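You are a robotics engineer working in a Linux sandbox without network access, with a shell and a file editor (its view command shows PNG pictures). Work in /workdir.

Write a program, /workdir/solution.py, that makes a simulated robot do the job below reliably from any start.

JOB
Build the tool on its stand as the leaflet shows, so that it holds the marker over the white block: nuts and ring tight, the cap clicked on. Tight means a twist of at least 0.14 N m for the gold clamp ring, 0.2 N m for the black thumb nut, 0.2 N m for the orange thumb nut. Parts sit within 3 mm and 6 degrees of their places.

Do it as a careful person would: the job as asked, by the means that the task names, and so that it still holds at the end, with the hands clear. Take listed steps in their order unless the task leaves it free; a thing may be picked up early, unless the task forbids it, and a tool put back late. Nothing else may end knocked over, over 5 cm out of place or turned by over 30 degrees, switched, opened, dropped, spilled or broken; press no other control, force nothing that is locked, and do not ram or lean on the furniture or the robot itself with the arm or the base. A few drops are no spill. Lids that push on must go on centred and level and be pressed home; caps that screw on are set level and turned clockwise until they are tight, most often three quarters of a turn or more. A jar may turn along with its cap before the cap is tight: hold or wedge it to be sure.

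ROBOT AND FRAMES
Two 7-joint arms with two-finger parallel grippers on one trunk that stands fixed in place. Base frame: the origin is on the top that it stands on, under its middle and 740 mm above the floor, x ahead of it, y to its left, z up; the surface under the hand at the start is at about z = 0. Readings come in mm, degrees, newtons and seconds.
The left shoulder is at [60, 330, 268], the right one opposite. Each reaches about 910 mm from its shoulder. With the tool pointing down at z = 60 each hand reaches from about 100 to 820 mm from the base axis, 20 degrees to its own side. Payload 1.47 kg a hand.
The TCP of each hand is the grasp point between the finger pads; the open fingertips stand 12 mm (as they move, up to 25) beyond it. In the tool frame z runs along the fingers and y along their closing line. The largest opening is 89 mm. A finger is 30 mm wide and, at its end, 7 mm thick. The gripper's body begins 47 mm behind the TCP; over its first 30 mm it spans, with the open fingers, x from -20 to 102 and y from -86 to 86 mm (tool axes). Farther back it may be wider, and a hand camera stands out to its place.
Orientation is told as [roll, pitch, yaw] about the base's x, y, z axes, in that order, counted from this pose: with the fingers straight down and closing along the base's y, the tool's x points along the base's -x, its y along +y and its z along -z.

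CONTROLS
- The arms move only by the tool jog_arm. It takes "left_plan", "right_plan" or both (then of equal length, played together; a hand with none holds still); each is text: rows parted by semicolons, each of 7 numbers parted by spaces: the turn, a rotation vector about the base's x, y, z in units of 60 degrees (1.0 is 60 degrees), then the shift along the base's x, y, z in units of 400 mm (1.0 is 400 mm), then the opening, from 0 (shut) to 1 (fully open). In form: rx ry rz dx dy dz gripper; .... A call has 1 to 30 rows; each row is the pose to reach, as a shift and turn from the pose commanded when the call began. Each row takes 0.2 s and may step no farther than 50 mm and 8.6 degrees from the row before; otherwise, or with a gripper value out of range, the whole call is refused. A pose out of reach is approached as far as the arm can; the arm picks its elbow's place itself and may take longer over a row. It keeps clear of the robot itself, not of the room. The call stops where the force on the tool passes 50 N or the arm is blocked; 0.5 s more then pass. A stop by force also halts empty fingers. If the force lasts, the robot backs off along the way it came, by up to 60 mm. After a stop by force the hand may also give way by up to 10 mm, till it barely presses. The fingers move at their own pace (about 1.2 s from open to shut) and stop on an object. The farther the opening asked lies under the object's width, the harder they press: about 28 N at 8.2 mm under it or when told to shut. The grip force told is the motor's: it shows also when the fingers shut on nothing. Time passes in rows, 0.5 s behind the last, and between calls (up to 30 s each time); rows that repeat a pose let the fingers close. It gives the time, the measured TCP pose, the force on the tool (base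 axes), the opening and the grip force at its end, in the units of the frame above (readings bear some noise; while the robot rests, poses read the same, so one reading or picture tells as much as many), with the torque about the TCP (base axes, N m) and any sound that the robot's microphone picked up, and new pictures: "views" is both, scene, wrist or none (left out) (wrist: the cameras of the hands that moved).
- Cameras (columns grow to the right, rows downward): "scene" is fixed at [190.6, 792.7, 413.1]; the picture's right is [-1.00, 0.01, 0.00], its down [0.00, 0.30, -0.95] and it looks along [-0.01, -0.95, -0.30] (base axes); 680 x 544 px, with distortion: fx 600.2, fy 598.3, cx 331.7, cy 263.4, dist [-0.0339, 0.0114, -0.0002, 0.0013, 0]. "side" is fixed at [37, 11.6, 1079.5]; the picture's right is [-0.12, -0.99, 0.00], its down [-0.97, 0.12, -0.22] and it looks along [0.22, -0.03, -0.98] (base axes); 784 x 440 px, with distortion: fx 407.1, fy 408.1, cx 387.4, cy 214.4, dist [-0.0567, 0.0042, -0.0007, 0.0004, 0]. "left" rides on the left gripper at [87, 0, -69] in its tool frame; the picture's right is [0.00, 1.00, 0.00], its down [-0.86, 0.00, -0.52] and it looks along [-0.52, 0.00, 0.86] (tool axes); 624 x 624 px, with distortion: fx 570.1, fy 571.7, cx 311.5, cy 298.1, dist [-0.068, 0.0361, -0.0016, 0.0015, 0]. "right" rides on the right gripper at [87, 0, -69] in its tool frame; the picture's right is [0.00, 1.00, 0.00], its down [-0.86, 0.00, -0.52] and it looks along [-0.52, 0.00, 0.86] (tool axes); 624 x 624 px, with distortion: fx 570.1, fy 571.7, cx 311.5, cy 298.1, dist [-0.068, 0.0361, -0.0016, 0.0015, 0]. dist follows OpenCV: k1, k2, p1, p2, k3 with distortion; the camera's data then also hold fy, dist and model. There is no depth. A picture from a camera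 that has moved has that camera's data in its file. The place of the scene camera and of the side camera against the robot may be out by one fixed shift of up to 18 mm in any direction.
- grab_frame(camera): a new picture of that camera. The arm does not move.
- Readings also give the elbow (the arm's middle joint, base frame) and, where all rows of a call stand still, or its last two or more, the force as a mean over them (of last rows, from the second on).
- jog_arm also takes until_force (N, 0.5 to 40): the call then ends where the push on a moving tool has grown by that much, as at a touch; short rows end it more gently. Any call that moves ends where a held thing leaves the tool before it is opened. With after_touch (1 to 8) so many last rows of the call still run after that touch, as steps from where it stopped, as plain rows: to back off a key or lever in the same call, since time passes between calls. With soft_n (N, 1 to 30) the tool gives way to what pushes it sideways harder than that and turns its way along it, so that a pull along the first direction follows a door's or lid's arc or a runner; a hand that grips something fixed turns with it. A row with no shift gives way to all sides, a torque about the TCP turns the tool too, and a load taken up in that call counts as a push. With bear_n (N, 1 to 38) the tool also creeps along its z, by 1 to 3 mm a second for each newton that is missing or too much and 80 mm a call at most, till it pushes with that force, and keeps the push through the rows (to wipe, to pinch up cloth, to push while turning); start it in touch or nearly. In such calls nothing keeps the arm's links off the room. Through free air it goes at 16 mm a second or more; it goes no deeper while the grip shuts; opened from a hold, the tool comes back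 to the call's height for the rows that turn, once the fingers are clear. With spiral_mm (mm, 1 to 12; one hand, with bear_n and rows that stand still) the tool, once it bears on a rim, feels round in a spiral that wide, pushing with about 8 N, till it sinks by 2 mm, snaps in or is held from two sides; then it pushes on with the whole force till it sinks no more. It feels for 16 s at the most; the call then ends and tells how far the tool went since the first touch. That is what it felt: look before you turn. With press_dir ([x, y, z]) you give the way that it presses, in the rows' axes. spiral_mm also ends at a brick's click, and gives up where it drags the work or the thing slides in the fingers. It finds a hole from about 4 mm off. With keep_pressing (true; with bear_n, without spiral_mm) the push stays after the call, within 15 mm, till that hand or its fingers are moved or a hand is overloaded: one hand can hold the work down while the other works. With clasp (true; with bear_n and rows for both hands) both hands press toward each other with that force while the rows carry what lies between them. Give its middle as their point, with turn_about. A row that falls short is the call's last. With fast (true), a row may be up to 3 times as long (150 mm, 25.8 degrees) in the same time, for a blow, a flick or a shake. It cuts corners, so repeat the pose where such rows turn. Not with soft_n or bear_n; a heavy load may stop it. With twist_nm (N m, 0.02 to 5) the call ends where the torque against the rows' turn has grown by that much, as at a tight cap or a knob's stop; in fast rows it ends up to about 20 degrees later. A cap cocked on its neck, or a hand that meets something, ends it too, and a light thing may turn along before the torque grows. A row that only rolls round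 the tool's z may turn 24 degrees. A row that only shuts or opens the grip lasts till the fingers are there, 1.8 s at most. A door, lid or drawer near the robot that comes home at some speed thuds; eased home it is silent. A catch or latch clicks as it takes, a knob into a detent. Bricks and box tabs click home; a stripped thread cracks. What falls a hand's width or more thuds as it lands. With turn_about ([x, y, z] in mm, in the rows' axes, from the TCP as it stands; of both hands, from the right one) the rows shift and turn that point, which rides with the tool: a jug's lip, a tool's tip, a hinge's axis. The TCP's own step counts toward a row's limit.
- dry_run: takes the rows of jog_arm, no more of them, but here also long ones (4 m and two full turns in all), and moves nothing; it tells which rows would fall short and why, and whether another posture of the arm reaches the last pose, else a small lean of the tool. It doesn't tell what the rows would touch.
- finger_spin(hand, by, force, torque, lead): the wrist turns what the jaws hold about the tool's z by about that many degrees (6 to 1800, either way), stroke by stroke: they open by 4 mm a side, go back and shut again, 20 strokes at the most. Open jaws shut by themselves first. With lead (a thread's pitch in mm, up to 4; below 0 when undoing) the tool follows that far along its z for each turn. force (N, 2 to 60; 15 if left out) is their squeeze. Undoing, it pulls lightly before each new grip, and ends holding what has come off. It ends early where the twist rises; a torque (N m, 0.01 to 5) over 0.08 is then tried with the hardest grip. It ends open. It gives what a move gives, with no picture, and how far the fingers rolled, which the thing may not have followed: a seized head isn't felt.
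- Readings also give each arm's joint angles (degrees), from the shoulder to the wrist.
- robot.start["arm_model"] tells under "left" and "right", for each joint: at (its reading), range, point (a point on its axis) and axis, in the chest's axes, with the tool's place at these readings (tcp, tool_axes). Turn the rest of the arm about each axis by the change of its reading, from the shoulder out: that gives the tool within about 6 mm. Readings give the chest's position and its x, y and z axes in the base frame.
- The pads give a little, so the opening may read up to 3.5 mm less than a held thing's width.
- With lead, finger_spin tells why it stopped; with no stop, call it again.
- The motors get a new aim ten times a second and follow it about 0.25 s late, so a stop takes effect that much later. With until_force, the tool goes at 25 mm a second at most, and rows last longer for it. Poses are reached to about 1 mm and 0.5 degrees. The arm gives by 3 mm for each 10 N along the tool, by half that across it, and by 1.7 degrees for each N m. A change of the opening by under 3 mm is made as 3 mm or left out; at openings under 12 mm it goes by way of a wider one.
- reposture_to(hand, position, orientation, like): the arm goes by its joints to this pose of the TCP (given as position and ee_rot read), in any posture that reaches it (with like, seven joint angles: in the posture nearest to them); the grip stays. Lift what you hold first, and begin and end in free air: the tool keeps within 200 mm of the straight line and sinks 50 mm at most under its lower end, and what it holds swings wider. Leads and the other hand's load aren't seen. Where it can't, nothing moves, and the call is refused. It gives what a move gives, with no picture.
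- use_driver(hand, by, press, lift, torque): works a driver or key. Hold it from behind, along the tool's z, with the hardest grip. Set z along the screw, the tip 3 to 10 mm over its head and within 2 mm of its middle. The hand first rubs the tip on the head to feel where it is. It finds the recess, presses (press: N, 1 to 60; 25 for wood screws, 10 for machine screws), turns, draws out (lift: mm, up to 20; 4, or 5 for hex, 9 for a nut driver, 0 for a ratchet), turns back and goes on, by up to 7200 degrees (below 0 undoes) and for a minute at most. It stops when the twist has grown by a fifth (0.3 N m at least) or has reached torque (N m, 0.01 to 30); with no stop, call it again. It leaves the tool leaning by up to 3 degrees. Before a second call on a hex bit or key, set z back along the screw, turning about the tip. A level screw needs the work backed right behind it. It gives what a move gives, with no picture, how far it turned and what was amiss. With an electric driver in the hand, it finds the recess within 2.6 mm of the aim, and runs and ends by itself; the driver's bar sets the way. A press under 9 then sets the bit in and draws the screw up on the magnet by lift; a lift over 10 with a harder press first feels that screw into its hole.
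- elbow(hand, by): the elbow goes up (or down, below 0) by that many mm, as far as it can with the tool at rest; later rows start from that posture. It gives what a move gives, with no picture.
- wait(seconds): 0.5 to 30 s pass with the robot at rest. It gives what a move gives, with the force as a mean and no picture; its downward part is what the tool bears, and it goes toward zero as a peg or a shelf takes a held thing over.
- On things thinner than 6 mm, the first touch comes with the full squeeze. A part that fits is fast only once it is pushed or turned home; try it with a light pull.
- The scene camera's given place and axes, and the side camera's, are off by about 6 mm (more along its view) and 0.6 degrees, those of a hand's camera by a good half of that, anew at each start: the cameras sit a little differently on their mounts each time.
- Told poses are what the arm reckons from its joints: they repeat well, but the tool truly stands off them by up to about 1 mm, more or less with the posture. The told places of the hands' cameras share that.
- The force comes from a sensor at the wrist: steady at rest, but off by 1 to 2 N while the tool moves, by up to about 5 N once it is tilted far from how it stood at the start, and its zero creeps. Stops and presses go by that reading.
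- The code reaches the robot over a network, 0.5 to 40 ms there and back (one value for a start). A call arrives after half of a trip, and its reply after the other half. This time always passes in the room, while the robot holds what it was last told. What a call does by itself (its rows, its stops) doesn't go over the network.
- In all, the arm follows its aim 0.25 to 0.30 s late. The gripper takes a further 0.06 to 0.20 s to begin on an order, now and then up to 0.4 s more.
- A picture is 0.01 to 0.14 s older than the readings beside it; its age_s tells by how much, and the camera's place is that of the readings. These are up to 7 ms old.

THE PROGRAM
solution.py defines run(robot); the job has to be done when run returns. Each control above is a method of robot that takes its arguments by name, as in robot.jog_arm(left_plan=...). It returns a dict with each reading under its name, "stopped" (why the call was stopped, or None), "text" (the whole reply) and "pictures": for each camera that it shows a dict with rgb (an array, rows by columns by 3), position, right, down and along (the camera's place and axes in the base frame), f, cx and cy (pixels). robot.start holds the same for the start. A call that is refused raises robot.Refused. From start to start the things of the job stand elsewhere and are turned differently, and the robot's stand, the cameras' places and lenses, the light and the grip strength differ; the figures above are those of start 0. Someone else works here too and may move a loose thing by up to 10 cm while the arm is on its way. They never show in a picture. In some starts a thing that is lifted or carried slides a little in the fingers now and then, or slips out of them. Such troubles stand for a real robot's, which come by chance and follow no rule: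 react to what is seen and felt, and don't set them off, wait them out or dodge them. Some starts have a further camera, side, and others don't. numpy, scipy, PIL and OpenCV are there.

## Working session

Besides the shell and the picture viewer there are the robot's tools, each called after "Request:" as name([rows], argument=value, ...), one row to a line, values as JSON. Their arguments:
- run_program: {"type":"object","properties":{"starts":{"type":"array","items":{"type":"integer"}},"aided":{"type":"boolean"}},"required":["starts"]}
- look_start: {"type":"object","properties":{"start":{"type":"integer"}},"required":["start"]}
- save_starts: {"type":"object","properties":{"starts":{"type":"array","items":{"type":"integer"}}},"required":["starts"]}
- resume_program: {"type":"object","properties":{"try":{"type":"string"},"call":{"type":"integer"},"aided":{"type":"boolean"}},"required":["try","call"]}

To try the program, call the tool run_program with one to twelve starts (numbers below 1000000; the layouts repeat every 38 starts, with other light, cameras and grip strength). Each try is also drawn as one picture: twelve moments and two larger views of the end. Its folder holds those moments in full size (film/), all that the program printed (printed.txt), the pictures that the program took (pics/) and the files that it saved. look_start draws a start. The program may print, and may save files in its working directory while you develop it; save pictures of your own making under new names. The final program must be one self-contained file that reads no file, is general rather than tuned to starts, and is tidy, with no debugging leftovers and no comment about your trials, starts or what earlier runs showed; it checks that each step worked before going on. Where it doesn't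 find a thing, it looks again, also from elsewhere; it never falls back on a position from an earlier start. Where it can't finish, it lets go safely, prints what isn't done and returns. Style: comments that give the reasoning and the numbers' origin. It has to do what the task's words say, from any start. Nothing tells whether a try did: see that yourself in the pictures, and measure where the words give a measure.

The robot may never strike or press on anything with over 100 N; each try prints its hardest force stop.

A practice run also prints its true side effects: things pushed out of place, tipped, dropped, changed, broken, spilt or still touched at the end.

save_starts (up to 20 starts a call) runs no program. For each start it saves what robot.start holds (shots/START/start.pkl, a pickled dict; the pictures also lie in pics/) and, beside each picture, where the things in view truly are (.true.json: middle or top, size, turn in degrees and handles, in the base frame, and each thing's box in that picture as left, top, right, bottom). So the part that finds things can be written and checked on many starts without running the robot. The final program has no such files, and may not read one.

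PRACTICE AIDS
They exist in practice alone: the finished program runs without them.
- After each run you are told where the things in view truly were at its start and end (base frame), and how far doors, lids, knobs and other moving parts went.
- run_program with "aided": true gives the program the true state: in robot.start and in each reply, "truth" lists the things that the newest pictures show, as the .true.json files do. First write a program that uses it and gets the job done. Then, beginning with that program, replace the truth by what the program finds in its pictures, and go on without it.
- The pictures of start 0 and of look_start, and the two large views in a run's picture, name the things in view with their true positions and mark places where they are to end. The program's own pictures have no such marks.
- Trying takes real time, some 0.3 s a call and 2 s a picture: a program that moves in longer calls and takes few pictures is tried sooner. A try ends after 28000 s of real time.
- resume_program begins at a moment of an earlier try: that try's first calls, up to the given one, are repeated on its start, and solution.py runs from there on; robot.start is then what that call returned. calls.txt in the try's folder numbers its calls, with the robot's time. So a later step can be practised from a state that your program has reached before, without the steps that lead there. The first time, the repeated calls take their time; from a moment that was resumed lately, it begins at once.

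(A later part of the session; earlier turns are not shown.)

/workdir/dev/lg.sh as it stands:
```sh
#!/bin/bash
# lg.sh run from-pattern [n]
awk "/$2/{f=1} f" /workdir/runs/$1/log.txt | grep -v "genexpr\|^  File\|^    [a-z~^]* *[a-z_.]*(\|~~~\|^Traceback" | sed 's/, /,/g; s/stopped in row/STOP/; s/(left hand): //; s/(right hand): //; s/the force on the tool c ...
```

Request:
run_program(starts=[12,13,19,16,17,18,20,22,24,25,26,27])

```text
start 12: the program ran to its end; ended at 1631 s after 876 calls; force stops 0; side effects: none; picture: runs/033_start12/film.png
truly, at the start (base frame, mm): block mount middle [70.0, -169.0, 17.0], turned -22.0 degrees; white sample block middle [176.0, -328.0, 21.0], turned -94.0 degrees; profile post middle [437.0, 285.0, 38.0], turned -77.0 degrees; profile post middle [253.0, 409.0, 38.0], turned 95.0 degrees; tool body middle [226.0, 278.0, 54.0], turned 176.0 degrees; guide rod middle [418.0, -126.0, 52.0], turned -90.0 degrees; coil spring middle [420.0, -200.0, 37.0], turned -90.0 degrees; guide rod middle [418.0, -166.0, 52.0], turned -90.0 degrees; coil spring middle [420.0, -235.0, 37.0], turned -90.0 degrees; marker carriage middle [546.0, -183.0, 18.0], turned -104.0 degrees; green spring plate middle [431.0, -39.0, 6.0], turned 141.0 degrees; tracing marker middle [420.0, -310.0, 84.0], turned -90.0 degrees; black thumb nut middle [147.0, 203.0, 8.0], turned 81.0 degrees; black thumb nut middle [403.0, 50.0, 8.0], turned 4.0 degrees; orange thumb nut middle [410.0, 383.0, 8.0], turned 127.0 degrees; gold clamp ring middle [287.0, -265.0, 8.0], turned -136.0 degrees
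truly, at the end (base frame, mm): block mount middle [290.0, -50.0, 29.0], turned 90.0 degrees; white sample block middle [291.0, -50.0, 57.0], turned -90.0 degrees; profile post middle [290.0, 150.0, 49.0], turned 180.0 degrees; profile post middle [290.0, 95.0, 49.0], turned -90.0 degrees; tool body middle [290.0, 66.0, 141.0], turned -90.0 degrees; guide rod middle [304.0, -12.0, 138.0], turned 45.0 degrees; coil spring middle [276.0, -11.0, 158.0], turned 37.0 degrees; guide rod middle [276.0, -12.0, 138.0], turned -135.0 degrees; marker carriage middle [290.0, -38.0, 129.0], turned -90.0 degrees; green spring plate middle [291.0, -3.0, 182.0], turned -90.0 degrees; tracing marker middle [290.0, -61.0, 143.0], turned 150.0 degrees; black thumb nut middle [290.0, 95.0, 108.0], turned 97.0 degrees; black thumb nut middle [290.0, 150.0, 108.0], turned 157.0 degrees; orange thumb nut middle [290.0, 8.0, 195.0], turned 108.0 degrees; gold clamp ring middle [290.0, -61.0, 149.0], turned -101.0 degrees; red pen cap middle [290.0, -63.0, 206.0], turned -90.0 degrees
#23 reposture_to was refused: it found no way there; nothing moved; trying a higher way
#185 reposture_to was refused: it found no way there; nothing moved; trying a higher way
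#188 reposture_to was refused: it found no way there; nothing moved; trying a higher way
#253 the body does not go in
#256 reposture_to was refused: it found no way there; nothing moved; trying a higher way
#257 reposture_to was refused: it found no way there; nothing moved; trying a higher way
#257 no clear way for the left hand
#258 reposture_to was refused: it found no way there; nothing moved; trying a higher way
#258 no clear way for the left hand
#259 reposture_to was refused: it found no way there; nothing moved; trying a higher way
#259 no clear way for the left hand
#266 the body is not where it was
#268 reposture_to was refused: it found no way there; nothing moved; trying a higher way
#268 no clear way for the left hand
#291 found body [235.0 277.0 0.0 y175.6 t0.0]
#408 the black nut slipped out of the fingers
#417 found black nut [136.1 199.7 0.0 y127.5 t0.0]
#874 built

start 13: the program ran to its end; ended at 1521 s after 856 calls; force stops 0; side effects: none; picture: runs/033_start13/film.png
truly, at the start (base frame, mm): block mount middle [153.0, -89.0, 17.0], turned 11.0 degrees; white sample block middle [298.0, -47.0, 21.0], turned -136.0 degrees; profile post middle [387.0, 290.0, 38.0], turned 98.0 degrees; profile post middle [415.0, 422.0, 38.0], turned -52.0 degrees; tool body middle [215.0, 528.0, 54.0], turned -88.0 degrees; guide rod middle [411.0, 108.0, 52.0], turned -93.0 degrees; coil spring middle [409.0, 34.0, 37.0], turned -93.0 degrees; guide rod middle [409.0, 68.0, 52.0], turned -93.0 degrees; coil spring middle [407.0, -1.0, 37.0], turned -93.0 degrees; marker carriage middle [117.0, 204.0, 18.0], turned -154.0 degrees; green spring plate middle [124.0, -210.0, 6.0], turned -151.0 degrees; tracing marker middle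 [403.0, -76.0, 84.0], turned -93.0 degrees; black thumb nut middle [296.0, 574.0, 8.0], turned 115.0 degrees; black thumb nut middle [367.0, 432.0, 8.0], turned 0.0 degrees; orange thumb nut middle [434.0, 208.0, 8.0], turned 47.0 degrees; gold clamp ring middle [511.0, -92.0, 8.0], turned -11.0 degrees
truly, at the end (base frame, mm): block mount middle [290.0, 150.0, 29.0], turned 90.0 degrees; white sample block middle [290.0, 149.0, 57.0], turned -90.0 degrees; profile post middle [290.0, 349.0, 49.0], turned 0.0 degrees; profile post middle [290.0, 295.0, 49.0], turned -180.0 degrees; tool body middle [291.0, 266.0, 141.0], turned -90.0 degrees; guide rod middle [305.0, 187.0, 138.0], turned -135.0 degrees; coil spring middle [277.0, 188.0, 158.0], turned 88.0 degrees; guide rod middle [277.0, 187.0, 138.0], turned -76.0 degrees; coil spring middle [305.0, 186.0, 158.0], turned 120.0 degrees; marker carriage middle [290.0, 162.0, 129.0], turned -92.0 degrees; green spring plate middle [290.0, 197.0, 182.0], turned -90.0 degrees; tracing marker middle [289.0, 138.0, 143.0], turned -95.0 degrees; black thumb nut middle [290.0, 295.0, 108.0], turned -49.0 degrees; black thumb nut middle [290.0, 350.0, 108.0], turned 18.0 degrees; orange thumb nut middle [291.0, 208.0, 195.0], turned 70.0 degrees; gold clamp ring middle [289.0, 138.0, 149.0], turned 9.0 degrees
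#103 the mount does not go in
#215 the body slipped out of the fingers
#224 found body [207.3 472.0 4.6 y-90.0 t14.5]
#557 the carriage slipped out of the fingers
#564 found carriage [259.6 29.8 0.0 y-121.5 t0.0]
#854 built

start 19: the program ran to its end; ended at 2436 s after 1949 calls; force stops 0; side effects: none; picture: runs/033_start19/film.png
truly, at the start (base frame, mm): block mount middle [216.0, -302.0, 17.0], turned -98.0 degrees; white sample block middle [350.0, -547.0, 21.0], turned -1.0 degrees; profile post middle [327.0, 264.0, 38.0], turned 150.0 degrees; profile post middle [299.0, 165.0, 38.0], turned 170.0 degrees; tool body middle [115.0, 41.0, 54.0], turned -83.0 degrees; guide rod middle [357.0, -261.0, 52.0], turned -83.0 degrees; coil spring middle [367.0, -334.0, 37.0], turned -83.0 degrees; guide rod middle [361.0, -301.0, 52.0], turned -83.0 degrees; coil spring middle [371.0, -369.0, 37.0], turned -83.0 degrees; marker carriage middle [151.0, -175.0, 18.0], turned -147.0 degrees; green spring plate middle [445.0, -146.0, 6.0], turned 25.0 degrees; tracing marker middle [380.0, -443.0, 84.0], turned -83.0 degrees; black thumb nut middle [413.0, 249.0, 8.0], turned -30.0 degrees; black thumb nut middle [238.0, 315.0, 8.0], turned 152.0 degrees; orange thumb nut middle [126.0, 239.0, 8.0], turned -81.0 degrees; gold clamp ring middle [528.0, -266.0, 8.0], turned -7.0 degrees
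truly, at the end (base frame, mm): block mount middle [290.0, -150.0, 29.0], turned 90.0 degrees; white sample block middle [291.0, -150.0, 57.0], turned -89.0 degrees; profile post middle [290.0, -5.0, 49.0], turned 180.0 degrees; profile post middle [290.0, 50.0, 49.0], turned -90.0 degrees; tool body middle [289.0, -34.0, 141.0], turned -91.0 degrees; guide rod middle [357.0, -261.0, 52.0], turned -83.0 degrees; coil spring middle [367.0, -334.0, 37.0], turned -83.0 degrees; guide rod middle [361.0, -301.0, 52.0], turned -83.0 degrees; coil spring middle [371.0, -369.0, 37.0], turned -83.0 degrees; marker carriage middle [151.0, -175.0, 18.0], turned -147.0 degrees; green spring plate middle [445.0, -146.0, 6.0], turned 25.0 degrees; tracing marker middle [380.0, -443.0, 84.0], turned -83.0 degrees; black thumb nut middle [290.0, 50.0, 108.0], turned 33.0 degrees; black thumb nut middle [238.0, 315.0, 8.0], turned 152.0 degrees; orange thumb nut middle [126.0, 239.0, 8.0], turned -81.0 degrees; gold clamp ring middle [528.0, -266.0, 8.0], turned -7.0 degrees
#788 the black nut does not get tight
#1321 the black nut does not get tight
#1858 the black nut does not get tight
#1865 the black nut is not on its thread
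#1881 the black nut is not on its thread
#1896 the black nut is not on its thread
#1911 the black nut is not on its thread
#1926 the black nut is not on its thread
#1939 the left hand did not get through: out of reach
#1947 the black nut is not on its thread
#1949 ENDED at step 5 Trouble('the black nut could not be put on')

start 16: the program ran to its end; ended at 1528 s after 811 calls; force stops 0; side effects: none; picture: runs/033_start16/film.png
truly, at the start (base frame, mm): block mount middle [153.0, -189.0, 17.0], turned 89.0 degrees; white sample block middle [133.0, -529.0, 21.0], turned -77.0 degrees; profile post middle [413.0, 291.0, 38.0], turned 62.0 degrees; profile post middle [387.0, 130.0, 38.0], turned 72.0 degrees; tool body middle [130.0, 67.0, 54.0], turned -94.0 degrees; guide rod middle [430.0, -187.0, 52.0], turned -85.0 degrees; coil spring middle [437.0, -261.0, 37.0], turned -85.0 degrees; guide rod middle [433.0, -227.0, 52.0], turned -85.0 degrees; coil spring middle [440.0, -296.0, 37.0], turned -85.0 degrees; marker carriage middle [269.0, -300.0, 18.0], turned 79.0 degrees; green spring plate middle [178.0, -332.0, 6.0], turned 90.0 degrees; tracing marker middle [446.0, -371.0, 84.0], turned -85.0 degrees; black thumb nut middle [264.0, 177.0, 8.0], turned 4.0 degrees; black thumb nut middle [370.0, -64.0, 8.0], turned 36.0 degrees; orange thumb nut middle [316.0, 296.0, 8.0], turned -130.0 degrees; gold clamp ring middle [462.0, -511.0, 8.0], turned -161.0 degrees
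truly, at the end (base frame, mm): block mount middle [290.0, -150.0, 29.0], turned -90.0 degrees; white sample block middle [290.0, -150.0, 57.0], turned -89.0 degrees; profile post middle [290.0, -5.0, 49.0], turned -90.0 degrees; profile post middle [290.0, 50.0, 49.0], turned 90.0 degrees; tool body middle [290.0, -35.0, 141.0], turned -90.0 degrees; guide rod middle [304.0, -113.0, 138.0], turned 15.0 degrees; coil spring middle [276.0, -112.0, 158.0], turned 92.0 degrees; guide rod middle [276.0, -113.0, 138.0], turned -75.0 degrees; coil spring middle [304.0, -112.0, 158.0], turned 120.0 degrees; marker carriage middle [290.0, -138.0, 129.0], turned -90.0 degrees; green spring plate middle [291.0, -103.0, 182.0], turned -89.0 degrees; tracing marker middle [290.0, -162.0, 143.0], turned -129.0 degrees; black thumb nut middle [290.0, 50.0, 108.0], turned 175.0 degrees; black thumb nut middle [290.0, -5.0, 108.0], turned 11.0 degrees; orange thumb nut middle [290.0, -92.0, 195.0], turned -2.0 degrees; gold clamp ring middle [290.0, -161.0, 149.0], turned 142.0 degrees
#809 built

start 17: the program ran to its end; ended at 1445 s after 764 calls; force stops 0; side effects: none; picture: runs/033_start17/film.png
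truly, at the start (base frame, mm): block mount middle [292.0, -181.0, 17.0], turned -114.0 degrees; white sample block middle [164.0, 45.0, 21.0], turned 23.0 degrees; profile post middle [375.0, 295.0, 38.0], turned -175.0 degrees; profile post middle [456.0, 414.0, 38.0], turned -170.0 degrees; tool body middle [273.0, 329.0, 54.0], turned -121.0 degrees; guide rod middle [397.0, -130.0, 52.0], turned -92.0 degrees; coil spring middle [396.0, -204.0, 37.0], turned -92.0 degrees; guide rod middle [395.0, -170.0, 52.0], turned -92.0 degrees; coil spring middle [395.0, -239.0, 37.0], turned -92.0 degrees; marker carriage middle [438.0, 76.0, 18.0], turned 7.0 degrees; green spring plate middle [211.0, -444.0, 6.0], turned 16.0 degrees; tracing marker middle [392.0, -314.0, 84.0], turned -92.0 degrees; black thumb nut middle [380.0, 402.0, 8.0], turned 118.0 degrees; black thumb nut middle [410.0, -9.0, 8.0], turned -98.0 degrees; orange thumb nut middle [363.0, 495.0, 8.0], turned 92.0 degrees; gold clamp ring middle [145.0, -226.0, 8.0], turned 39.0 degrees
truly, at the end (base frame, mm): block mount middle [290.0, -50.0, 29.0], turned -90.0 degrees; white sample block middle [289.0, -49.0, 57.0], turned -90.0 degrees; profile post middle [290.0, 150.0, 49.0], turned 180.0 degrees; profile post middle [290.0, 96.0, 49.0], turned -90.0 degrees; tool body middle [290.0, 65.0, 141.0], turned -90.0 degrees; guide rod middle [304.0, -13.0, 138.0], turned -45.0 degrees; coil spring middle [276.0, -13.0, 158.0], turned 91.0 degrees; guide rod middle [276.0, -13.0, 138.0], turned -105.0 degrees; coil spring middle [304.0, -13.0, 158.0], turned 121.0 degrees; marker carriage middle [290.0, -38.0, 129.0], turned -90.0 degrees; green spring plate middle [291.0, -3.0, 182.0],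 turned -90.0 degrees; tracing marker middle [290.0, -62.0, 143.0], turned -59.0 degrees; black thumb nut middle [290.0, 95.0, 108.0], turned -118.0 degrees; black thumb nut middle [290.0, 150.0, 108.0], turned -63.0 degrees; orange thumb nut middle [290.0, 8.0, 195.0], turned -46.0 degrees; gold clamp ring middle [290.0, -62.0, 149.0], turned 136.0 degrees
#19 reposture_to was refused: it found no way there; nothing moved; trying a higher way
#481 reposture_to was refused: it found no way there; nothing moved; trying a higher way
#481 no clear way for the right hand
#489 the plate is not where it was
#500 found plate [244.4 -364.1 0.0 y5.5 t0.0]
#504 reposture_to was refused: it found no way there; nothing moved; trying a higher way
#518 reposture_to was refused: it found no way there; nothing moved; trying a higher way
#519 reposture_to was refused: it found no way there; nothing moved; trying a higher way
#521 reposture_to was refused: it found no way there; nothing moved; trying a higher way
#521 the right hand can't get there
#762 built

start 18: the program ran to its end; ended at 1320 s after 694 calls; force stops 0; side effects: none; picture: runs/033_start18/film.png
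truly, at the start (base frame, mm): block mount middle [291.0, -374.0, 17.0], turned -121.0 degrees; white sample block middle [92.0, -138.0, 21.0], turned 131.0 degrees; profile post middle [398.0, 133.0, 38.0], turned -70.0 degrees; profile post middle [456.0, 157.0, 38.0], turned -178.0 degrees; tool body middle [225.0, 422.0, 54.0], turned 59.0 degrees; guide rod middle [432.0, -167.0, 52.0], turned -93.0 degrees; coil spring middle [430.0, -241.0, 37.0], turned -93.0 degrees; guide rod middle [430.0, -207.0, 52.0], turned -93.0 degrees; coil spring middle [428.0, -276.0, 37.0], turned -93.0 degrees; marker carriage middle [327.0, -202.0, 18.0], turned -49.0 degrees; green spring plate middle [180.0, -33.0, 6.0], turned -1.0 degrees; tracing marker middle [424.0, -351.0, 84.0], turned -93.0 degrees; black thumb nut middle [433.0, 79.0, 8.0], turned 5.0 degrees; black thumb nut middle [453.0, 237.0, 8.0], turned -120.0 degrees; orange thumb nut middle [415.0, -38.0, 8.0], turned 96.0 degrees; gold clamp ring middle [539.0, -260.0, 8.0], turned -171.0 degrees
truly, at the end (base frame, mm): block mount middle [290.0, -50.0, 29.0], turned 90.0 degrees; white sample block middle [289.0, -50.0, 57.0], turned -90.0 degrees; profile post middle [290.0, 96.0, 49.0], turned 0.0 degrees; profile post middle [290.0, 149.0, 49.0], turned 90.0 degrees; tool body middle [291.0, 65.0, 141.0], turned -90.0 degrees; guide rod middle [277.0, -13.0, 138.0], turned 105.0 degrees; coil spring middle [277.0, -12.0, 158.0], turned 93.0 degrees; guide rod middle [304.0, -13.0, 138.0], turned -135.0 degrees; coil spring middle [304.0, -13.0, 158.0], turned 122.0 degrees; marker carriage middle [291.0, -38.0, 129.0], turned -90.0 degrees; green spring plate middle [291.0, -3.0, 182.0],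 turned -90.0 degrees; tracing marker middle [291.0, -62.0, 143.0], turned -164.0 degrees; black thumb nut middle [290.0, 95.0, 108.0], turned 59.0 degrees; black thumb nut middle [290.0, 150.0, 108.0], turned 23.0 degrees; orange thumb nut middle [290.0, 8.0, 195.0], turned -77.0 degrees; gold clamp ring middle [291.0, -62.0, 149.0], turned 45.0 degrees
#692 built

start 20: the program ran to its end; ended at 466 s after 163 calls; force stops 0; side effects: none; picture: runs/033_start20/film.png
truly, at the start (base frame, mm): block mount middle [411.0, -140.0, 17.0], turned -30.0 degrees; white sample block middle [399.0, -550.0, 21.0], turned -145.0 degrees; profile post middle [214.0, 131.0, 38.0], turned 176.0 degrees; profile post middle [407.0, -51.0, 38.0], turned 6.0 degrees; tool body middle [292.0, 277.0, 54.0], turned 86.0 degrees; guide rod middle [407.0, -244.0, 52.0], turned -94.0 degrees; coil spring middle [404.0, -318.0, 37.0], turned -94.0 degrees; guide rod middle [404.0, -284.0, 52.0], turned -94.0 degrees; coil spring middle [401.0, -353.0, 37.0], turned -94.0 degrees; marker carriage middle [560.0, -336.0, 18.0], turned -75.0 degrees; green spring plate middle [64.0, -101.0, 6.0], turned 55.0 degrees; tracing marker middle [396.0, -427.0, 84.0], turned -94.0 degrees; black thumb nut middle [356.0, 332.0, 8.0], turned 21.0 degrees; black thumb nut middle [437.0, 106.0, 8.0], turned -158.0 degrees; orange thumb nut middle [127.0, 168.0, 8.0], turned -153.0 degrees; gold clamp ring middle [236.0, -407.0, 8.0], turned -172.0 degrees
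truly, at the end (base frame, mm): block mount middle [411.0, -140.0, 17.0], turned -30.0 degrees; white sample block middle [399.0, -550.0, 21.0], turned -145.0 degrees; profile post middle [214.0, 131.0, 38.0], turned 176.0 degrees; profile post middle [407.0, -51.0, 38.0], turned 6.0 degrees; tool body middle [292.0, 277.0, 54.0], turned 86.0 degrees; guide rod middle [407.0, -244.0, 52.0], turned -94.0 degrees; coil spring middle [404.0, -318.0, 37.0], turned -94.0 degrees; guide rod middle [404.0, -284.0, 52.0], turned -94.0 degrees; coil spring middle [401.0, -353.0, 37.0], turned -94.0 degrees; marker carriage middle [560.0, -336.0, 18.0], turned -75.0 degrees; green spring plate middle [64.0, -101.0, 6.0], turned 55.0 degrees; tracing marker middle [396.0, -427.0, 84.0], turned -94.0 degrees; black thumb nut middle [356.0, 332.0, 8.0], turned 21.0 degrees; black thumb nut middle [437.0, 106.0, 8.0], turned -158.0 degrees; orange thumb nut middle [127.0, 168.0, 8.0], turned -153.0 degrees; gold clamp ring middle [236.0, -407.0, 8.0], turned -172.0 degrees
#163 ENDED at step 0 Trouble("the plate can't be found")

start 22: the program ran to its end; ended at 1525 s after 832 calls; force stops 0; side effects: none; picture: runs/033_start22/film.png
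truly, at the start (base frame, mm): block mount middle [126.0, -94.0, 17.0], turned 54.0 degrees; white sample block middle [136.0, -215.0, 21.0], turned 106.0 degrees; profile post middle [400.0, 247.0, 38.0], turned -135.0 degrees; profile post middle [171.0, 282.0, 38.0], turned 40.0 degrees; tool body middle [270.0, 376.0, 54.0], turned -87.0 degrees; guide rod middle [402.0, -98.0, 52.0], turned -107.0 degrees; coil spring middle [382.0, -169.0, 37.0], turned -107.0 degrees; guide rod middle [391.0, -136.0, 52.0], turned -107.0 degrees; coil spring middle [372.0, -202.0, 37.0], turned -107.0 degrees; marker carriage middle [154.0, 54.0, 18.0], turned -145.0 degrees; green spring plate middle [495.0, -183.0, 6.0], turned -140.0 degrees; tracing marker middle [350.0, -274.0, 84.0], turned -107.0 degrees; black thumb nut middle [396.0, 409.0, 8.0], turned 178.0 degrees; black thumb nut middle [332.0, 247.0, 8.0], turned 26.0 degrees; orange thumb nut middle [405.0, 82.0, 8.0], turned -127.0 degrees; gold clamp ring middle [385.0, -396.0, 8.0], turned 34.0 degrees
truly, at the end (base frame, mm): block mount middle [290.0, -50.0, 29.0], turned -90.0 degrees; white sample block middle [290.0, -50.0, 57.0], turned -90.0 degrees; profile post middle [290.0, 150.0, 49.0], turned 0.0 degrees; profile post middle [290.0, 95.0, 49.0], turned -180.0 degrees; tool body middle [290.0, 65.0, 141.0], turned -90.0 degrees; guide rod middle [276.0, -13.0, 138.0], turned 45.0 degrees; coil spring middle [276.0, -12.0, 158.0], turned 20.0 degrees; guide rod middle [304.0, -13.0, 138.0], turned -75.0 degrees; coil spring middle [304.0, -12.0, 158.0], turned 118.0 degrees; marker carriage middle [290.0, -38.0, 129.0], turned -90.0 degrees; green spring plate middle [291.0, -3.0, 182.0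], turned -90.0 degrees; tracing marker middle [290.0, -62.0, 143.0], turned -136.0 degrees; black thumb nut middle [290.0, 95.0, 108.0], turned -81.0 degrees; black thumb nut middle [290.0, 150.0, 108.0], turned 38.0 degrees; orange thumb nut middle [290.0, 8.0, 195.0], turned 134.0 degrees; gold clamp ring middle [290.0, -62.0, 149.0], turned -171.0 degrees
#54 the mount slipped out of the fingers
#69 found mount [265.0 62.2 12.0 y-178.9 t0.0]
#734 the ring is not where it was
#743 found ring [393.6 -341.3 -0.5 y34.2 t0.0]
#830 built

start 24: the program ran to its end; ended at 1364 s after 712 calls; force stops 0; side effects: none; picture: runs/033_start24/film.png
truly, at the start (base frame, mm): block mount middle [403.0, 13.0, 17.0], turned 172.0 degrees; white sample block middle [571.0, -150.0, 21.0], turned 74.0 degrees; profile post middle [122.0, 67.0, 38.0], turned 159.0 degrees; profile post middle [273.0, 476.0, 38.0], turned -21.0 degrees; tool body middle [193.0, 300.0, 54.0], turned -118.0 degrees; guide rod middle [427.0, -179.0, 52.0], turned -104.0 degrees; coil spring middle [411.0, -251.0, 37.0], turned -104.0 degrees; guide rod middle [417.0, -218.0, 52.0], turned -104.0 degrees; coil spring middle [403.0, -285.0, 37.0], turned -104.0 degrees; marker carriage middle [297.0, -430.0, 18.0], turned -80.0 degrees; green spring plate middle [292.0, -199.0, 6.0], turned 145.0 degrees; tracing marker middle [385.0, -358.0, 84.0], turned -104.0 degrees; black thumb nut middle [322.0, 236.0, 8.0], turned -109.0 degrees; black thumb nut middle [441.0, 446.0, 8.0], turned -28.0 degrees; orange thumb nut middle [150.0, 9.0, 8.0], turned -111.0 degrees; gold clamp ring middle [232.0, -336.0, 8.0], turned 9.0 degrees
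truly, at the end (base frame, mm): block mount middle [290.0, -50.0, 29.0], turned 90.0 degrees; white sample block middle [290.0, -51.0, 57.0], turned -90.0 degrees; profile post middle [290.0, 149.0, 49.0], turned 0.0 degrees; profile post middle [290.0, 94.0, 49.0], turned 90.0 degrees; tool body middle [290.0, 65.0, 141.0], turned -90.0 degrees; guide rod middle [304.0, -14.0, 138.0], turned -45.0 degrees; coil spring middle [276.0, -12.0, 158.0], turned 89.0 degrees; guide rod middle [276.0, -13.0, 138.0], turned -77.0 degrees; coil spring middle [304.0, -14.0, 158.0], turned 97.0 degrees; marker carriage middle [290.0, -39.0, 129.0], turned -92.0 degrees; green spring plate middle [291.0, -3.0, 182.0], turned -90.0 degrees; tracing marker middle [289.0, -62.0, 143.0], turned 104.0 degrees; black thumb nut middle [290.0, 95.0, 108.0], turned -140.0 degrees; black thumb nut middle [290.0, 150.0, 108.0], turned 99.0 degrees; orange thumb nut middle [290.0, 7.0, 195.0], turned 4.0 degrees; gold clamp ring middle [289.0, -62.0, 149.0], turned -95.0 degrees
#192 the black nut is not on its thread
#710 built

start 25: the program ran to its end; ended at 1426 s after 768 calls; force stops 0; side effects: none; picture: runs/033_start25/film.png
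truly, at the start (base frame, mm): block mount middle [197.0, -456.0, 17.0], turned -100.0 degrees; white sample block middle [152.0, -103.0, 21.0], turned 96.0 degrees; profile post middle [139.0, 123.0, 38.0], turned -77.0 degrees; profile post middle [183.0, 253.0, 38.0], turned -168.0 degrees; tool body middle [402.0, 252.0, 54.0], turned 64.0 degrees; guide rod middle [398.0, -174.0, 52.0], turned -96.0 degrees; coil spring middle [392.0, -247.0, 37.0], turned -96.0 degrees; guide rod middle [394.0, -213.0, 52.0], turned -96.0 degrees; coil spring middle [388.0, -282.0, 37.0], turned -96.0 degrees; marker carriage middle [283.0, -270.0, 18.0], turned -135.0 degrees; green spring plate middle [282.0, -391.0, 6.0], turned -123.0 degrees; tracing marker middle [380.0, -357.0, 84.0], turned -96.0 degrees; black thumb nut middle [448.0, -77.0, 8.0], turned 122.0 degrees; black thumb nut middle [265.0, 203.0, 8.0], turned 7.0 degrees; gold clamp ring middle [465.0, -189.0, 8.0], turned -96.0 degrees; red pen cap middle [384.0, -318.0, 45.0], turned -96.0 degrees
truly, at the end (base frame, mm): block mount middle [290.0, -100.0, 29.0], turned 90.0 degrees; white sample block middle [290.0, -100.0, 57.0], turned -89.0 degrees; profile post middle [290.0, 100.0, 49.0], turned 0.0 degrees; profile post middle [290.0, 45.0, 49.0], turned 90.0 degrees; tool body middle [290.0, 15.0, 141.0], turned -90.0 degrees; guide rod middle [304.0, -63.0, 138.0], turned -105.0 degrees; coil spring middle [275.0, -63.0, 158.0], turned 91.0 degrees; guide rod middle [276.0, -63.0, 138.0], turned -136.0 degrees; coil spring middle [303.0, -63.0, 158.0], turned 119.0 degrees; marker carriage middle [289.0, -88.0, 129.0], turned -91.0 degrees; green spring plate middle [290.0, -53.0, 182.0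], turned -90.0 degrees; tracing marker middle [289.0, -112.0, 143.0], turned -62.0 degrees; black thumb nut middle [290.0, 100.0, 108.0], turned -112.0 degrees; black thumb nut middle [290.0, 45.0, 108.0], turned 54.0 degrees; orange thumb nut middle [290.0, -42.0, 195.0], turned 43.0 degrees; gold clamp ring middle [289.0, -112.0, 149.0], turned -137.0 degrees
#581 the orange nut is not where it was
#598 found orange nut [105.7 -69.6 0.0 y153.1 t0.0]
#766 built

start 26: the program ran to its end; ended at 510 s after 349 calls; force stops 0; side effects: none; picture: runs/033_start26/film.png
truly, at the start (base frame, mm): block mount middle [222.0, -327.0, 17.0], turned 10.0 degrees; white sample block middle [481.0, -267.0, 21.0], turned 108.0 degrees; profile post middle [286.0, 210.0, 38.0], turned -24.0 degrees; profile post middle [403.0, 251.0, 38.0], turned 171.0 degrees; tool body middle [204.0, 340.0, 54.0], turned 92.0 degrees; guide rod middle [348.0, -100.0, 52.0], turned -83.0 degrees; coil spring middle [359.0, -173.0, 37.0], turned -84.0 degrees; guide rod middle [353.0, -139.0, 52.0], turned -83.0 degrees; coil spring middle [363.0, -208.0, 37.0], turned -84.0 degrees; marker carriage middle [41.0, -144.0, 18.0], turned -99.0 degrees; green spring plate middle [120.0, -149.0, 6.0], turned 132.0 degrees; tracing marker middle [371.0, -282.0, 84.0], turned -84.0 degrees; black thumb nut middle [342.0, 92.0, 8.0], turned -12.0 degrees; black thumb nut middle [398.0, 353.0, 8.0], turned 22.0 degrees; orange thumb nut middle [326.0, 365.0, 8.0], turned -6.0 degrees; gold clamp ring middle [322.0, -349.0, 8.0], turned -40.0 degrees
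truly, at the end (base frame, mm): block mount middle [240.0, -100.0, 29.0], turned 91.0 degrees; white sample block middle [240.0, -100.0, 57.0], turned -89.0 degrees; profile post middle [241.0, 46.0, 50.0], turned -180.0 degrees; profile post middle [240.0, 100.0, 50.0], turned 180.0 degrees; tool body middle [203.0, 343.0, 54.0], turned 89.0 degrees; guide rod middle [348.0, -100.0, 52.0], turned -83.0 degrees; coil spring middle [359.0, -173.0, 37.0], turned -84.0 degrees; guide rod middle [353.0, -139.0, 52.0], turned -83.0 degrees; coil spring middle [363.0, -208.0, 37.0], turned -84.0 degrees; marker carriage middle [41.0, -144.0, 18.0], turned -99.0 degrees; green spring plate middle [120.0, -149.0, 6.0], turned 132.0 degrees; tracing marker middle [371.0, -282.0, 84.0], turned -84.0 degrees; black thumb nut middle [342.0, 92.0, 8.0], turned -12.0 degrees; black thumb nut middle [398.0, 353.0, 8.0], turned 22.0 degrees; orange thumb nut middle [326.0, 365.0, 8.0], turned -6.0 degrees; gold clamp ring middle [322.0, -349.0, 8.0], turned -40.0 degrees
way
#258 reposture_to was refused: it found no way there; nothing moved; trying a higher way
#259 reposture_to was refused: it found no way there; nothing moved; trying a higher way
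#261 reposture_to was refused: it found no way there; nothing moved; trying a higher way
#261 the left hand can't get there
#262 reposture_to was refused: it found no way there; nothing moved; trying a higher way
#273 reposture_to was refused: it found no way there; nothing moved; trying a higher way
#275 reposture_to was refused: it found no way there; nothing moved; trying a higher way
#277 reposture_to was refused: it found no way there; nothing moved; trying a higher way
#277 the left hand can't get there
#278 reposture_to was refused: it found no way there; nothing moved; trying a higher way
#280 reposture_to was refused: it found no way there; nothing moved; trying a higher way
#294 reposture_to was refused: it found no way there; nothing moved; trying a higher way
#295 reposture_to was refused: it found no way there; nothing moved; trying a higher way
#297 reposture_to was refused: it found no way there; nothing moved; trying a higher way
#297 the left hand can't get there
#298 reposture_to was refused: it found no way there; nothing moved; trying a higher way
#309 reposture_to was refused: it found no way there; nothing moved; trying a higher way
#311 reposture_to was refused: it found no way there; nothing moved; trying a higher way
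#313 reposture_to was refused: it found no way there; nothing moved; trying a higher way
#313 the left hand can't get there
#314 reposture_to was refused: it found no way there; nothing moved; trying a higher way
#316 reposture_to was refused: it found no way there; nothing moved; trying a higher way
#330 reposture_to was refused: it found no way there; nothing moved; trying a higher way
#331 reposture_to was refused: it found no way there; nothing moved; trying a higher way
#333 reposture_to was refused: it found no way there; nothing moved; trying a higher way
#333 the left hand can't get there
#334 reposture_to was refused: it found no way there; nothing moved; trying a higher way
#345 reposture_to was refused: it found no way there; nothing moved; trying a higher way
#347 reposture_to was refused: it found no way there; nothing moved; trying a higher way
#349 reposture_to was refused: it found no way there; nothing moved; trying a higher way
#349 the left hand can't get there
#349 ENDED at step 4 Trouble('the body could not be put on')

start 27: the program ran to its end; ended at 1398 s after 703 calls; force stops 0; side effects: none; picture: runs/033_start27/film.png
truly, at the start (base frame, mm): block mount middle [181.0, -394.0, 17.0], turned -144.0 degrees; white sample block middle [128.0, -198.0, 21.0], turned 103.0 degrees; profile post middle [319.0, 172.0, 38.0], turned -64.0 degrees; profile post middle [403.0, -100.0, 38.0], turned -12.0 degrees; tool body middle [133.0, 166.0, 54.0], turned 104.0 degrees; guide rod middle [420.0, -220.0, 52.0], turned -98.0 degrees; coil spring middle [411.0, -294.0, 37.0], turned -98.0 degrees; guide rod middle [414.0, -260.0, 52.0], turned -98.0 degrees; coil spring middle [406.0, -328.0, 37.0], turned -98.0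 degrees; marker carriage middle [279.0, -355.0, 18.0], turned -84.0 degrees; green spring plate middle [245.0, -584.0, 6.0], turned -82.0 degrees; tracing marker middle [395.0, -403.0, 84.0], turned -98.0 degrees; black thumb nut middle [426.0, 29.0, 8.0], turned -27.0 degrees; black thumb nut middle [420.0, -37.0, 8.0], turned -138.0 degrees; orange thumb nut middle [525.0, 204.0, 8.0], turned 144.0 degrees; gold clamp ring middle [358.0, -506.0, 8.0], turned 93.0 degrees
truly, at the end (base frame, mm): block mount middle [290.0, -150.0, 29.0], turned 90.0 degrees; white sample block middle [290.0, -151.0, 57.0], turned -90.0 degrees; profile post middle [290.0, -5.0, 49.0], turned 90.0 degrees; profile post middle [290.0, 49.0, 49.0], turned -180.0 degrees; tool body middle [290.0, -35.0, 141.0], turned -90.0 degrees; guide rod middle [276.0, -113.0, 138.0], turned 105.0 degrees; coil spring middle [276.0, -112.0, 158.0], turned 90.0 degrees; guide rod middle [304.0, -113.0, 138.0], turned 166.0 degrees; coil spring middle [304.0, -113.0, 158.0], turned 124.0 degrees; marker carriage middle [290.0, -139.0, 129.0], turned -90.0 degrees; green spring plate middle [290.0, -103.0, 182.0], turned -90.0 degrees; tracing marker middle [289.0, -162.0, 143.0], turned -48.0 degrees; black thumb nut middle [290.0, -5.0, 108.0], turned 161.0 degrees; black thumb nut middle [290.0, 50.0, 108.0], turned -64.0 degrees; orange thumb nut middle [290.0, -93.0, 195.0], turned -81.0 degrees; gold clamp ring middle [289.0, -162.0, 149.0], turned 30.0 degrees
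#101 reposture_to was refused: it found no way there; nothing moved; trying a higher way
#101 no clear way for the right hand
#102 reposture_to was refused: it found no way there; nothing moved; trying a higher way
#102 no clear way for the right hand
#701 built
```

```bash
cd /workdir; W=210 dev/lg.sh 033_start19 "STEP 5" 90 | cut -c1-200
```

```text
STEP 5 black nut at call 185
  PLAN black nut cost 0.6 (6.6s) left pick 0.0 pitch 0 graze False open 42 thing [411.6 246.2 -0.0 y4.1 t0.0] spot None
  #186 t351/755 jog r 3  [290.0,-52.4,253.9] [-0.1,0.0,-90.0] F [0.4,0.3,0.2] M [-0.05,0.04,0.0] w 25.6 0.0
  #187 t354/757 rep r 1  [378.2,-429.7,361.5] [-0.1,0.1,-142.5] F [0.2,0.4,0.1] M [-0.06,0.02,0.0] w 25.6 0.0
  #188 t356/758 rep r 1  [83.2,-598.6,459.8] [0.1,0.0,165.2] F [0.2,0.4,0.4] M [-0.06,0.02,0.0] w 25.6 0.0
  #189 t357/759 jog l 2  [83.0,598.6,460.6] [-0.1,0.1,-164.8] F [0.4,-0.2,-0.3] M [0.04,0.06,0.0] w 41.6 0.1
  #190 t360/761 rep l 1  [351.1,536.5,307.5] [-0.1,-0.3,106.9] F [0.6,-0.1,-0.1] M [0.02,0.08,0.01] w 41.6 0.0
  #191 t361/762 rep l 1  [411.2,246.0,146.8] [0.1,0.2,19.1] F [-0.1,0.2,0.0] M [-0.02,-0.03,0.01] w 41.6 0.2
  #192 look left
    fit relocate black nut sup 0.88 d [0.02 1.6  0.  ] [0.   0.   7.47]
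  #193 t363/764 jog l 4  [411.6,247.3,43.1] [0.0,0.3,19.2] F [0.7,-0.1,0.0] M [0.01,0.11,0.01] w 41.6 0.0
  #194 look left
    fit relocate black nut sup 0.85 d [-0.11  0.46 -0.  ] [-0.    0.    1.08]
  #195 t364/766 jog l 2  [411.2,248.5,43.4] [0.0,0.2,19.3] F [0.5,0.1,0.2] M [-0.02,0.07,0.01] w 41.6 0.2
  #196 t366/767 jog l 4 {'until_force': 8} [411.4,248.8,31.7] [0.0,0.3,19.2] F [0.6,-0.2,-0.1] M [0.03,0.08,0.01] w 41.6 0.2
  #197 t367/769 jog l 2  [411.3,248.8,31.6] [0.0,0.2,19.2] F [0.6,-0.2,0.0] M [0.04,0.09,0.02] w 25.6 21.1
  #198 look left
    fit take black nut sup 0.82 d [ 0.23  0.09 -0.  ] [-0.    0.   -0.01]
    fit take black nut sup 0.82 d [ 0.06  0.02 -0.  ] [-0.08  0.51  0.01]
  #199 t369/771 jog l 6  [411.3,248.4,147.4] [-0.1,0.1,19.2] F [0.4,-0.1,-0.4] M [0.01,0.06,0.0] w 25.6 21.3
 > install black nut
  #200 t372/775 rep l 1  [289.6,49.8,178.9] [-0.1,0.1,60.0] F [0.3,0.1,-0.2] M [0.0,0.04,0.0] w 25.6 21.1
  #201 look left
    fit measure_hold black nut sup 0.85 d [ 0.01  0.01 -0.  ] [-0.05  0.08  0.01]
    fit measure_work stand sup 0.56 d [-0.97 -0.22 -0.  ] [-0.    0.01 -0.16]
 > lower black nut
  #202 t376/780 jog l 13  [290.0,50.2,148.3] [-0.2,0.1,150.1] F [-0.4,-0.3,-0.5] M [0.04,-0.06,0.01] w 25.6 20.9
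  #203 t378/782 jog l 8 {'until_force': 6} [289.7,49.7,138.8] [-0.2,0.1,150.0] F [0.3,0.0,0.1] M [0.01,0.01,0.0] w 25.3 20.6 STOP 6 force
  #204 t381/787 jog l 15 {'bear_n': 5} [288.7,50.3,138.1] [0.3,0.2,-29.9] F [-2.1,1.8,2.7] M [0.03,0.09,0.03] w 25.3 20.7
  #205 t382/789 jog l 3  [288.8,50.3,138.1] [0.2,0.2,-29.8] F [-1.5,-0.3,-7.5] M [-0.06,0.12,-0.01] w 25.3 20.9
  #206 t383/790 jog l 2  [288.8,50.3,138.1] [0.3,0.3,-29.8] F [-4.6,2.6,-1.3] M [0.07,0.15,0.0] w 25.3 21.0
  #207 t386/792 jog l 2  [288.8,50.3,138.0] [0.2,0.3,-29.8] F [0.3,0.0,-0.2] M [0.0,0.03,0.02] w 34.4 0.0
  #208 t387/794 jog l 4  [289.9,49.9,199.6] [0.3,-0.1,-29.8] F [0.2,0.4,0.0] M [-0.07,0.02,0.02] w 34.4 0.0
 > tighten black nut
  #209 t391/797 rep l 1  [289.9,49.7,178.3] [0.0,0.0,105.0] F [0.2,-0.1,0.0] M [0.02,0.01,0.01] w 34.4 0.1
  #210 look left
    fit measure_work stand sup 0.59 d [-0.18 -0.63 -0.  ] [-0.   -0.    0.13]
  #211 t395/802 jog l 13  [289.0,49.3,163.3] [-0.1,-0.1,-164.8] F [0.3,0.2,-0.4] M [-0.03,0.04,0.01] w 34.4 0.0
  #212 t397/804 jog l 7 {'until_force': 8} [289.7,49.5,138.6] [-0.1,-0.1,-164.9] F [0.2,0.5,-0.2] M [-0.08,0.02,0.01] w 34.4 0.1
  #213 t398/805 jog l 4  [289.4,50.2,138.6] [-0.2,-0.1,-164.9] F [-0.3,2.9,0.2] M [0.0,0.07,0.02] w 26.0 20.9
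  #214 t401/808 jog l 8 {'twist_nm': 0.1} [289.4,50.3,138.1] [0.2,-0.1,15.1] F [1.5,3.2,-0.4] M [-0.02,0.02,0.04] w 26.0 21.1
  #215 t404/811 jog l 11  [288.6,49.9,137.8] [-0.2,-0.1,-164.7] F [-0.5,2.8,1.1] M [0.07,0.08,0.01] w 26.0 21.1
  #216 t407/815 jog l 8 {'twist_nm': 0.1} [289.8,50.0,137.2] [0.0,-0.1,15.3] F [1.9,3.5,0.6] M [-0.09,0.06,0.04] w 26.0 20.9
  #217 t411/818 jog l 11  [289.3,49.8,137.2] [-0.2,-0.1,-164.8] F [-0.5,2.4,0.4] M [0.06,0.06,0.03] w 26.0 20.7
  #218 t413/822 jog l 8 {'twist_nm': 0.1} [289.5,49.9,136.7] [0.2,0.0,15.2] F [1.8,2.3,-0.2] M [-0.04,-0.02,0.03] w 26.0 20.9
  #219 t417/825 jog l 11  [289.1,49.9,136.2] [-0.1,-0.1,-164.6] F [-0.7,2.1,0.2] M [0.08,0.01,0.03] w 26.0 20.7
  #220 t419/839 jog l 8 {'twist_nm': 0.1} [289.4,50.1,135.7] [0.1,-0.1,15.1] F [2.6,2.8,-0.4] M [-0.03,-0.02,0.04] w 26.0 21.4
  #221 t423/849 jog l 11  [289.5,50.0,135.7] [-0.1,-0.2,-164.8] F [0.0,2.4,0.3] M [0.06,0.07,0.04] w 26.0 21.0
  #222 t425/856 jog l 8 {'twist_nm': 0.1} [289.0,50.2,135.4] [0.2,-0.1,15.0] F [2.5,2.6,0.1] M [-0.04,0.02,0.04] w 26.0 21.0
  #223 t429/862 jog l 11  [289.2,50.2,135.4] [-0.2,0.2,-164.7] F [-0.6,2.8,0.5] M [0.03,0.02,0.02] w 26.0 21.5
  #224 t432/869 jog l 8 {'twist_nm': 0.1} [289.3,50.2,134.9] [0.3,0.1,15.2] F [2.0,2.4,-0.5] M [0.04,0.02,0.04] w 26.0 21.1
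  #225 t436/876 jog l 11  [288.9,50.1,135.0] [-0.3,-0.2,-164.9] F [-0.9,2.9,0.8] M [0.01,0.02,0.03] w 26.0 20.6
  #226 t438/884 jog l 8 {'twist_nm': 0.1} [289.6,50.4,134.4] [0.1,-0.2,15.1] F [3.0,2.5,-0.3] M [0.02,0.04,0.04] w 26.0 21.1
  #227 t442/891 jog l 11  [289.3,50.2,134.3] [-0.2,0.1,-165.0] F [0.0,1.2,0.1] M [0.08,0.01,0.03] w 26.0 21.2
  #228 t447/908 jog l 23 {'twist_nm': 0.1} [289.1,50.0,133.9] [0.1,-0.1,15.3] F [1.7,2.8,-0.1] M [-0.07,-0.05,0.04] w 26.0 21.0
  #229 t451/916 jog l 11  [289.0,49.9,133.9] [-0.2,0.0,-164.7] F [-0.8,2.5,0.6] M [0.1,0.05,0.04] w 26.0 21.0
  #230 t456/924 jog l 23 {'twist_nm': 0.1} [289.2,50.0,133.4] [0.1,-0.1,15.0] F [2.5,3.4,-0.5] M [-0.02,-0.08,0.04] w 26.0 20.7
  #231 t461/929 jog l 11  [289.3,50.0,133.9] [-0.2,-0.2,-164.8] F [1.1,2.9,0.8] M [0.03,-0.01,0.01] w 26.0 21.0
  #232 t466/938 jog l 23 {'twist_nm': 0.1} [288.9,50.2,133.3] [0.1,-0.2,15.3] F [2.0,3.4,-0.2] M [-0.09,0.02,0.04] w 26.0 21.0
  #233 t470/941 jog l 11  [289.1,50.3,133.4] [-0.1,0.0,-164.7] F [-0.2,2.6,0.1] M [0.01,0.03,0.01] w 26.0 20.5
  #234 t476/951 jog l 23 {'twist_nm': 0.1} [288.9,50.3,132.9] [0.1,-0.1,15.5] F [0.2,3.8,0.8] M [-0.01,-0.03,0.09] w 26.0 21.0
  #235 t480/955 jog l 11  [288.6,50.1,132.8] [-0.2,-0.2,-164.6] F [-0.2,3.1,0.3] M [-0.06,0.07,0.04] w 26.0 20.8
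  #236 t481/957 jog l 23 {'twist_nm': 0.1} [288.6,50.2,132.8] [-0.2,-0.2,-176.8] F [0.1,1.5,0.3] M [0.04,0.01,-0.05] w 26.0 21.0 STOP 3 the torque grew by the amount asked; the commanded pose is now t
  #237 t484/961 jog l 4  [289.5,50.1,132.5] [-0.1,0.2,-164.6] F [-0.4,2.6,0.4] M [0.07,0.09,0.03] w 25.3 20.4
  #238 t485/963 jog l 2  [289.4,50.1,132.5] [-0.1,0.2,-167.1] F [0.6,3.1,0.5] M [0.07,0.05,0.11] w 25.3 20.1
  #239 t486/964 jog l 2  [289.4,50.0,132.5] [-0.2,0.1,-170.3] F [0.5,2.7,0.5] M [0.02,0.03,0.2] w 25.3 20.7
  #240 t486/966 jog l 2  [289.4,50.1,132.5] [-0.1,-0.2,-173.1] F [0.7,2.0,0.3] M [0.18,0.06,0.17] w 25.3 20.8
  #241 t488/968 jog l 2  [289.3,50.0,132.4] [-0.3,-0.1,-176.4] F [-1.3,3.4,1.4] M [0.09,0.06,0.22] w 25.3 20.8
  #242 t488/970 jog l 2  [289.3,50.0,132.4] [-0.2,-0.3,-179.3] F [-0.8,3.9,1.5] M [0.16,0.06,0.2] w 25.3 20.9
  #243 t489/971 jog l 2  [289.1,49.9,132.4] [-0.4,-0.1,177.8] F [-1.0,3.3,0.9] M [0.08,0.09,0.23] w 25.6 21.4
  #244 t490/973 jog l 2  [289.2,49.9,132.3] [-0.4,-0.2,174.8] F [-0.9,4.2,1.6] M [0.12,0.03,0.26] w 25.6 20.9
  #245 t491/974 jog l 2  [289.1,50.0,132.2] [-0.1,-0.1,171.6] F [0.8,2.4,-0.4] M [0.03,-0.05,0.2] w 26.0 21.1
  #246 t492/976 jog l 2  [289.3,50.0,132.2] [-0.1,0.0,168.8] F [-0.2,3.7,-0.2] M [-0.01,0.08,0.17] w 26.0 20.1
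  #247 t494/977 jog l 2  [288.9,50.0,132.2] [-0.1,-0.1,165.6] F [-1.0,4.3,-0.1] M [0.03,0.02,0.16] w 26.0 21.0
  #248 t494/979 jog l 2  [289.1,50.0,132.2] [-0.1,-0.1,162.4] F [-0.5,4.1,-0.7] M [0.09,0.03,0.15] w 26.0 20.6
  #249 t495/980 jog l 2  [289.3,49.9,132.2] [-0.1,-0.2,159.3] F [0.5,4.0,-0.2] M [0.1,0.1,0.04] w 25.6 20.7
  #250 t496/982 jog l 2  [289.2,50.0,132.2] [0.0,0.1,156.4] F [1.4,3.9,0.0] M [0.04,-0.03,0.1] w 25.6 20.8
  #251 t497/984 jog l 2  [289.6,49.9,132.2] [0.0,-0.2,153.4] F [0.8,3.7,0.3] M [0.2,-0.06,0.07] w 25.3 20.8
  #252 t498/985 jog l 2  [289.5,49.8,132.2] [-0.2,-0.3,150.8] F [1.2,2.7,-0.2] M [0.07,0.01,0.17] w 25.3 20.5
  #253 t499/987 jog l 2  [289.5,49.9,132.1] [-0.1,0.0,147.9] F [1.1,2.3,-0.4] M [0.13,-0.05,0.23] w 25.3 20.5
  #254 t500/988 jog l 2  [289.1,50.2,132.2] [0.1,-0.1,144.6] F [1.5,4.0,0.1] M [-0.01,0.0,0.2] w 25.6 21.3
  #255 t501/990 jog l 2  [289.4,49.9,132.2] [-0.2,0.1,141.6] F [1.7,3.7,-0.3] M [0.1,0.02,0.2] w 25.6 21.2
  #256 t502/991 jog l 2  [289.6,49.7,132.2] [-0.1,0.1,138.5] F [1.9,4.3,-1.0] M [0.09,-0.01,0.23] w 26.0 20.7
  #257 t503/993 jog l 2  [289.9,49.4,132.1] [-0.1,0.2,135.6] F [1.0,4.2,0.3] M [0.13,-0.07,0.17] w 26.0 20.4
  #258 t506/996 jog l 6  [289.1,50.1,132.6] [0.2,0.1,-164.4] F [0.1,2.5,0.3] M [0.08,0.11,0.03] w 26.0 21.1
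  #259 t507/997 jog l 2  [288.7,49.8,132.7] [-0.3,-0.1,-167.6] F [-2.0,3.3,1.3] M [0.13,0.03,0.17] w 26.0 21.0
  #260 t508/999 jog l 2  [288.9,49.9,132.6] [-0.3,0.0,-170.3] F [-1.6,3.4,1.2] M [0.09,0.02,0.14] w 26.0 21.0
  #261 t509/1001 jog l 2  [288.9,50.0,132.5] [-0.1,-0.1,-173.4] F [-1.5,3.8,1.0] M [0.13,0.01,0.1] w 25.6 21.1
  #262 t510/1002 jog l 2  [288.8,50.0,132.4] [-0.1,-0.2,-176.5] F [-0.9,3.7,1.3] M [0.19,-0.01,0.04] w 25.6 21.1
  #263 t511/1004 jog l 2  [288.5,50.0,132.3] [-0.1,-0.1,-179.5] F [-1.5,1.3,0.8] M [0.22,0.13,0.07] w 25.3 21.0
```

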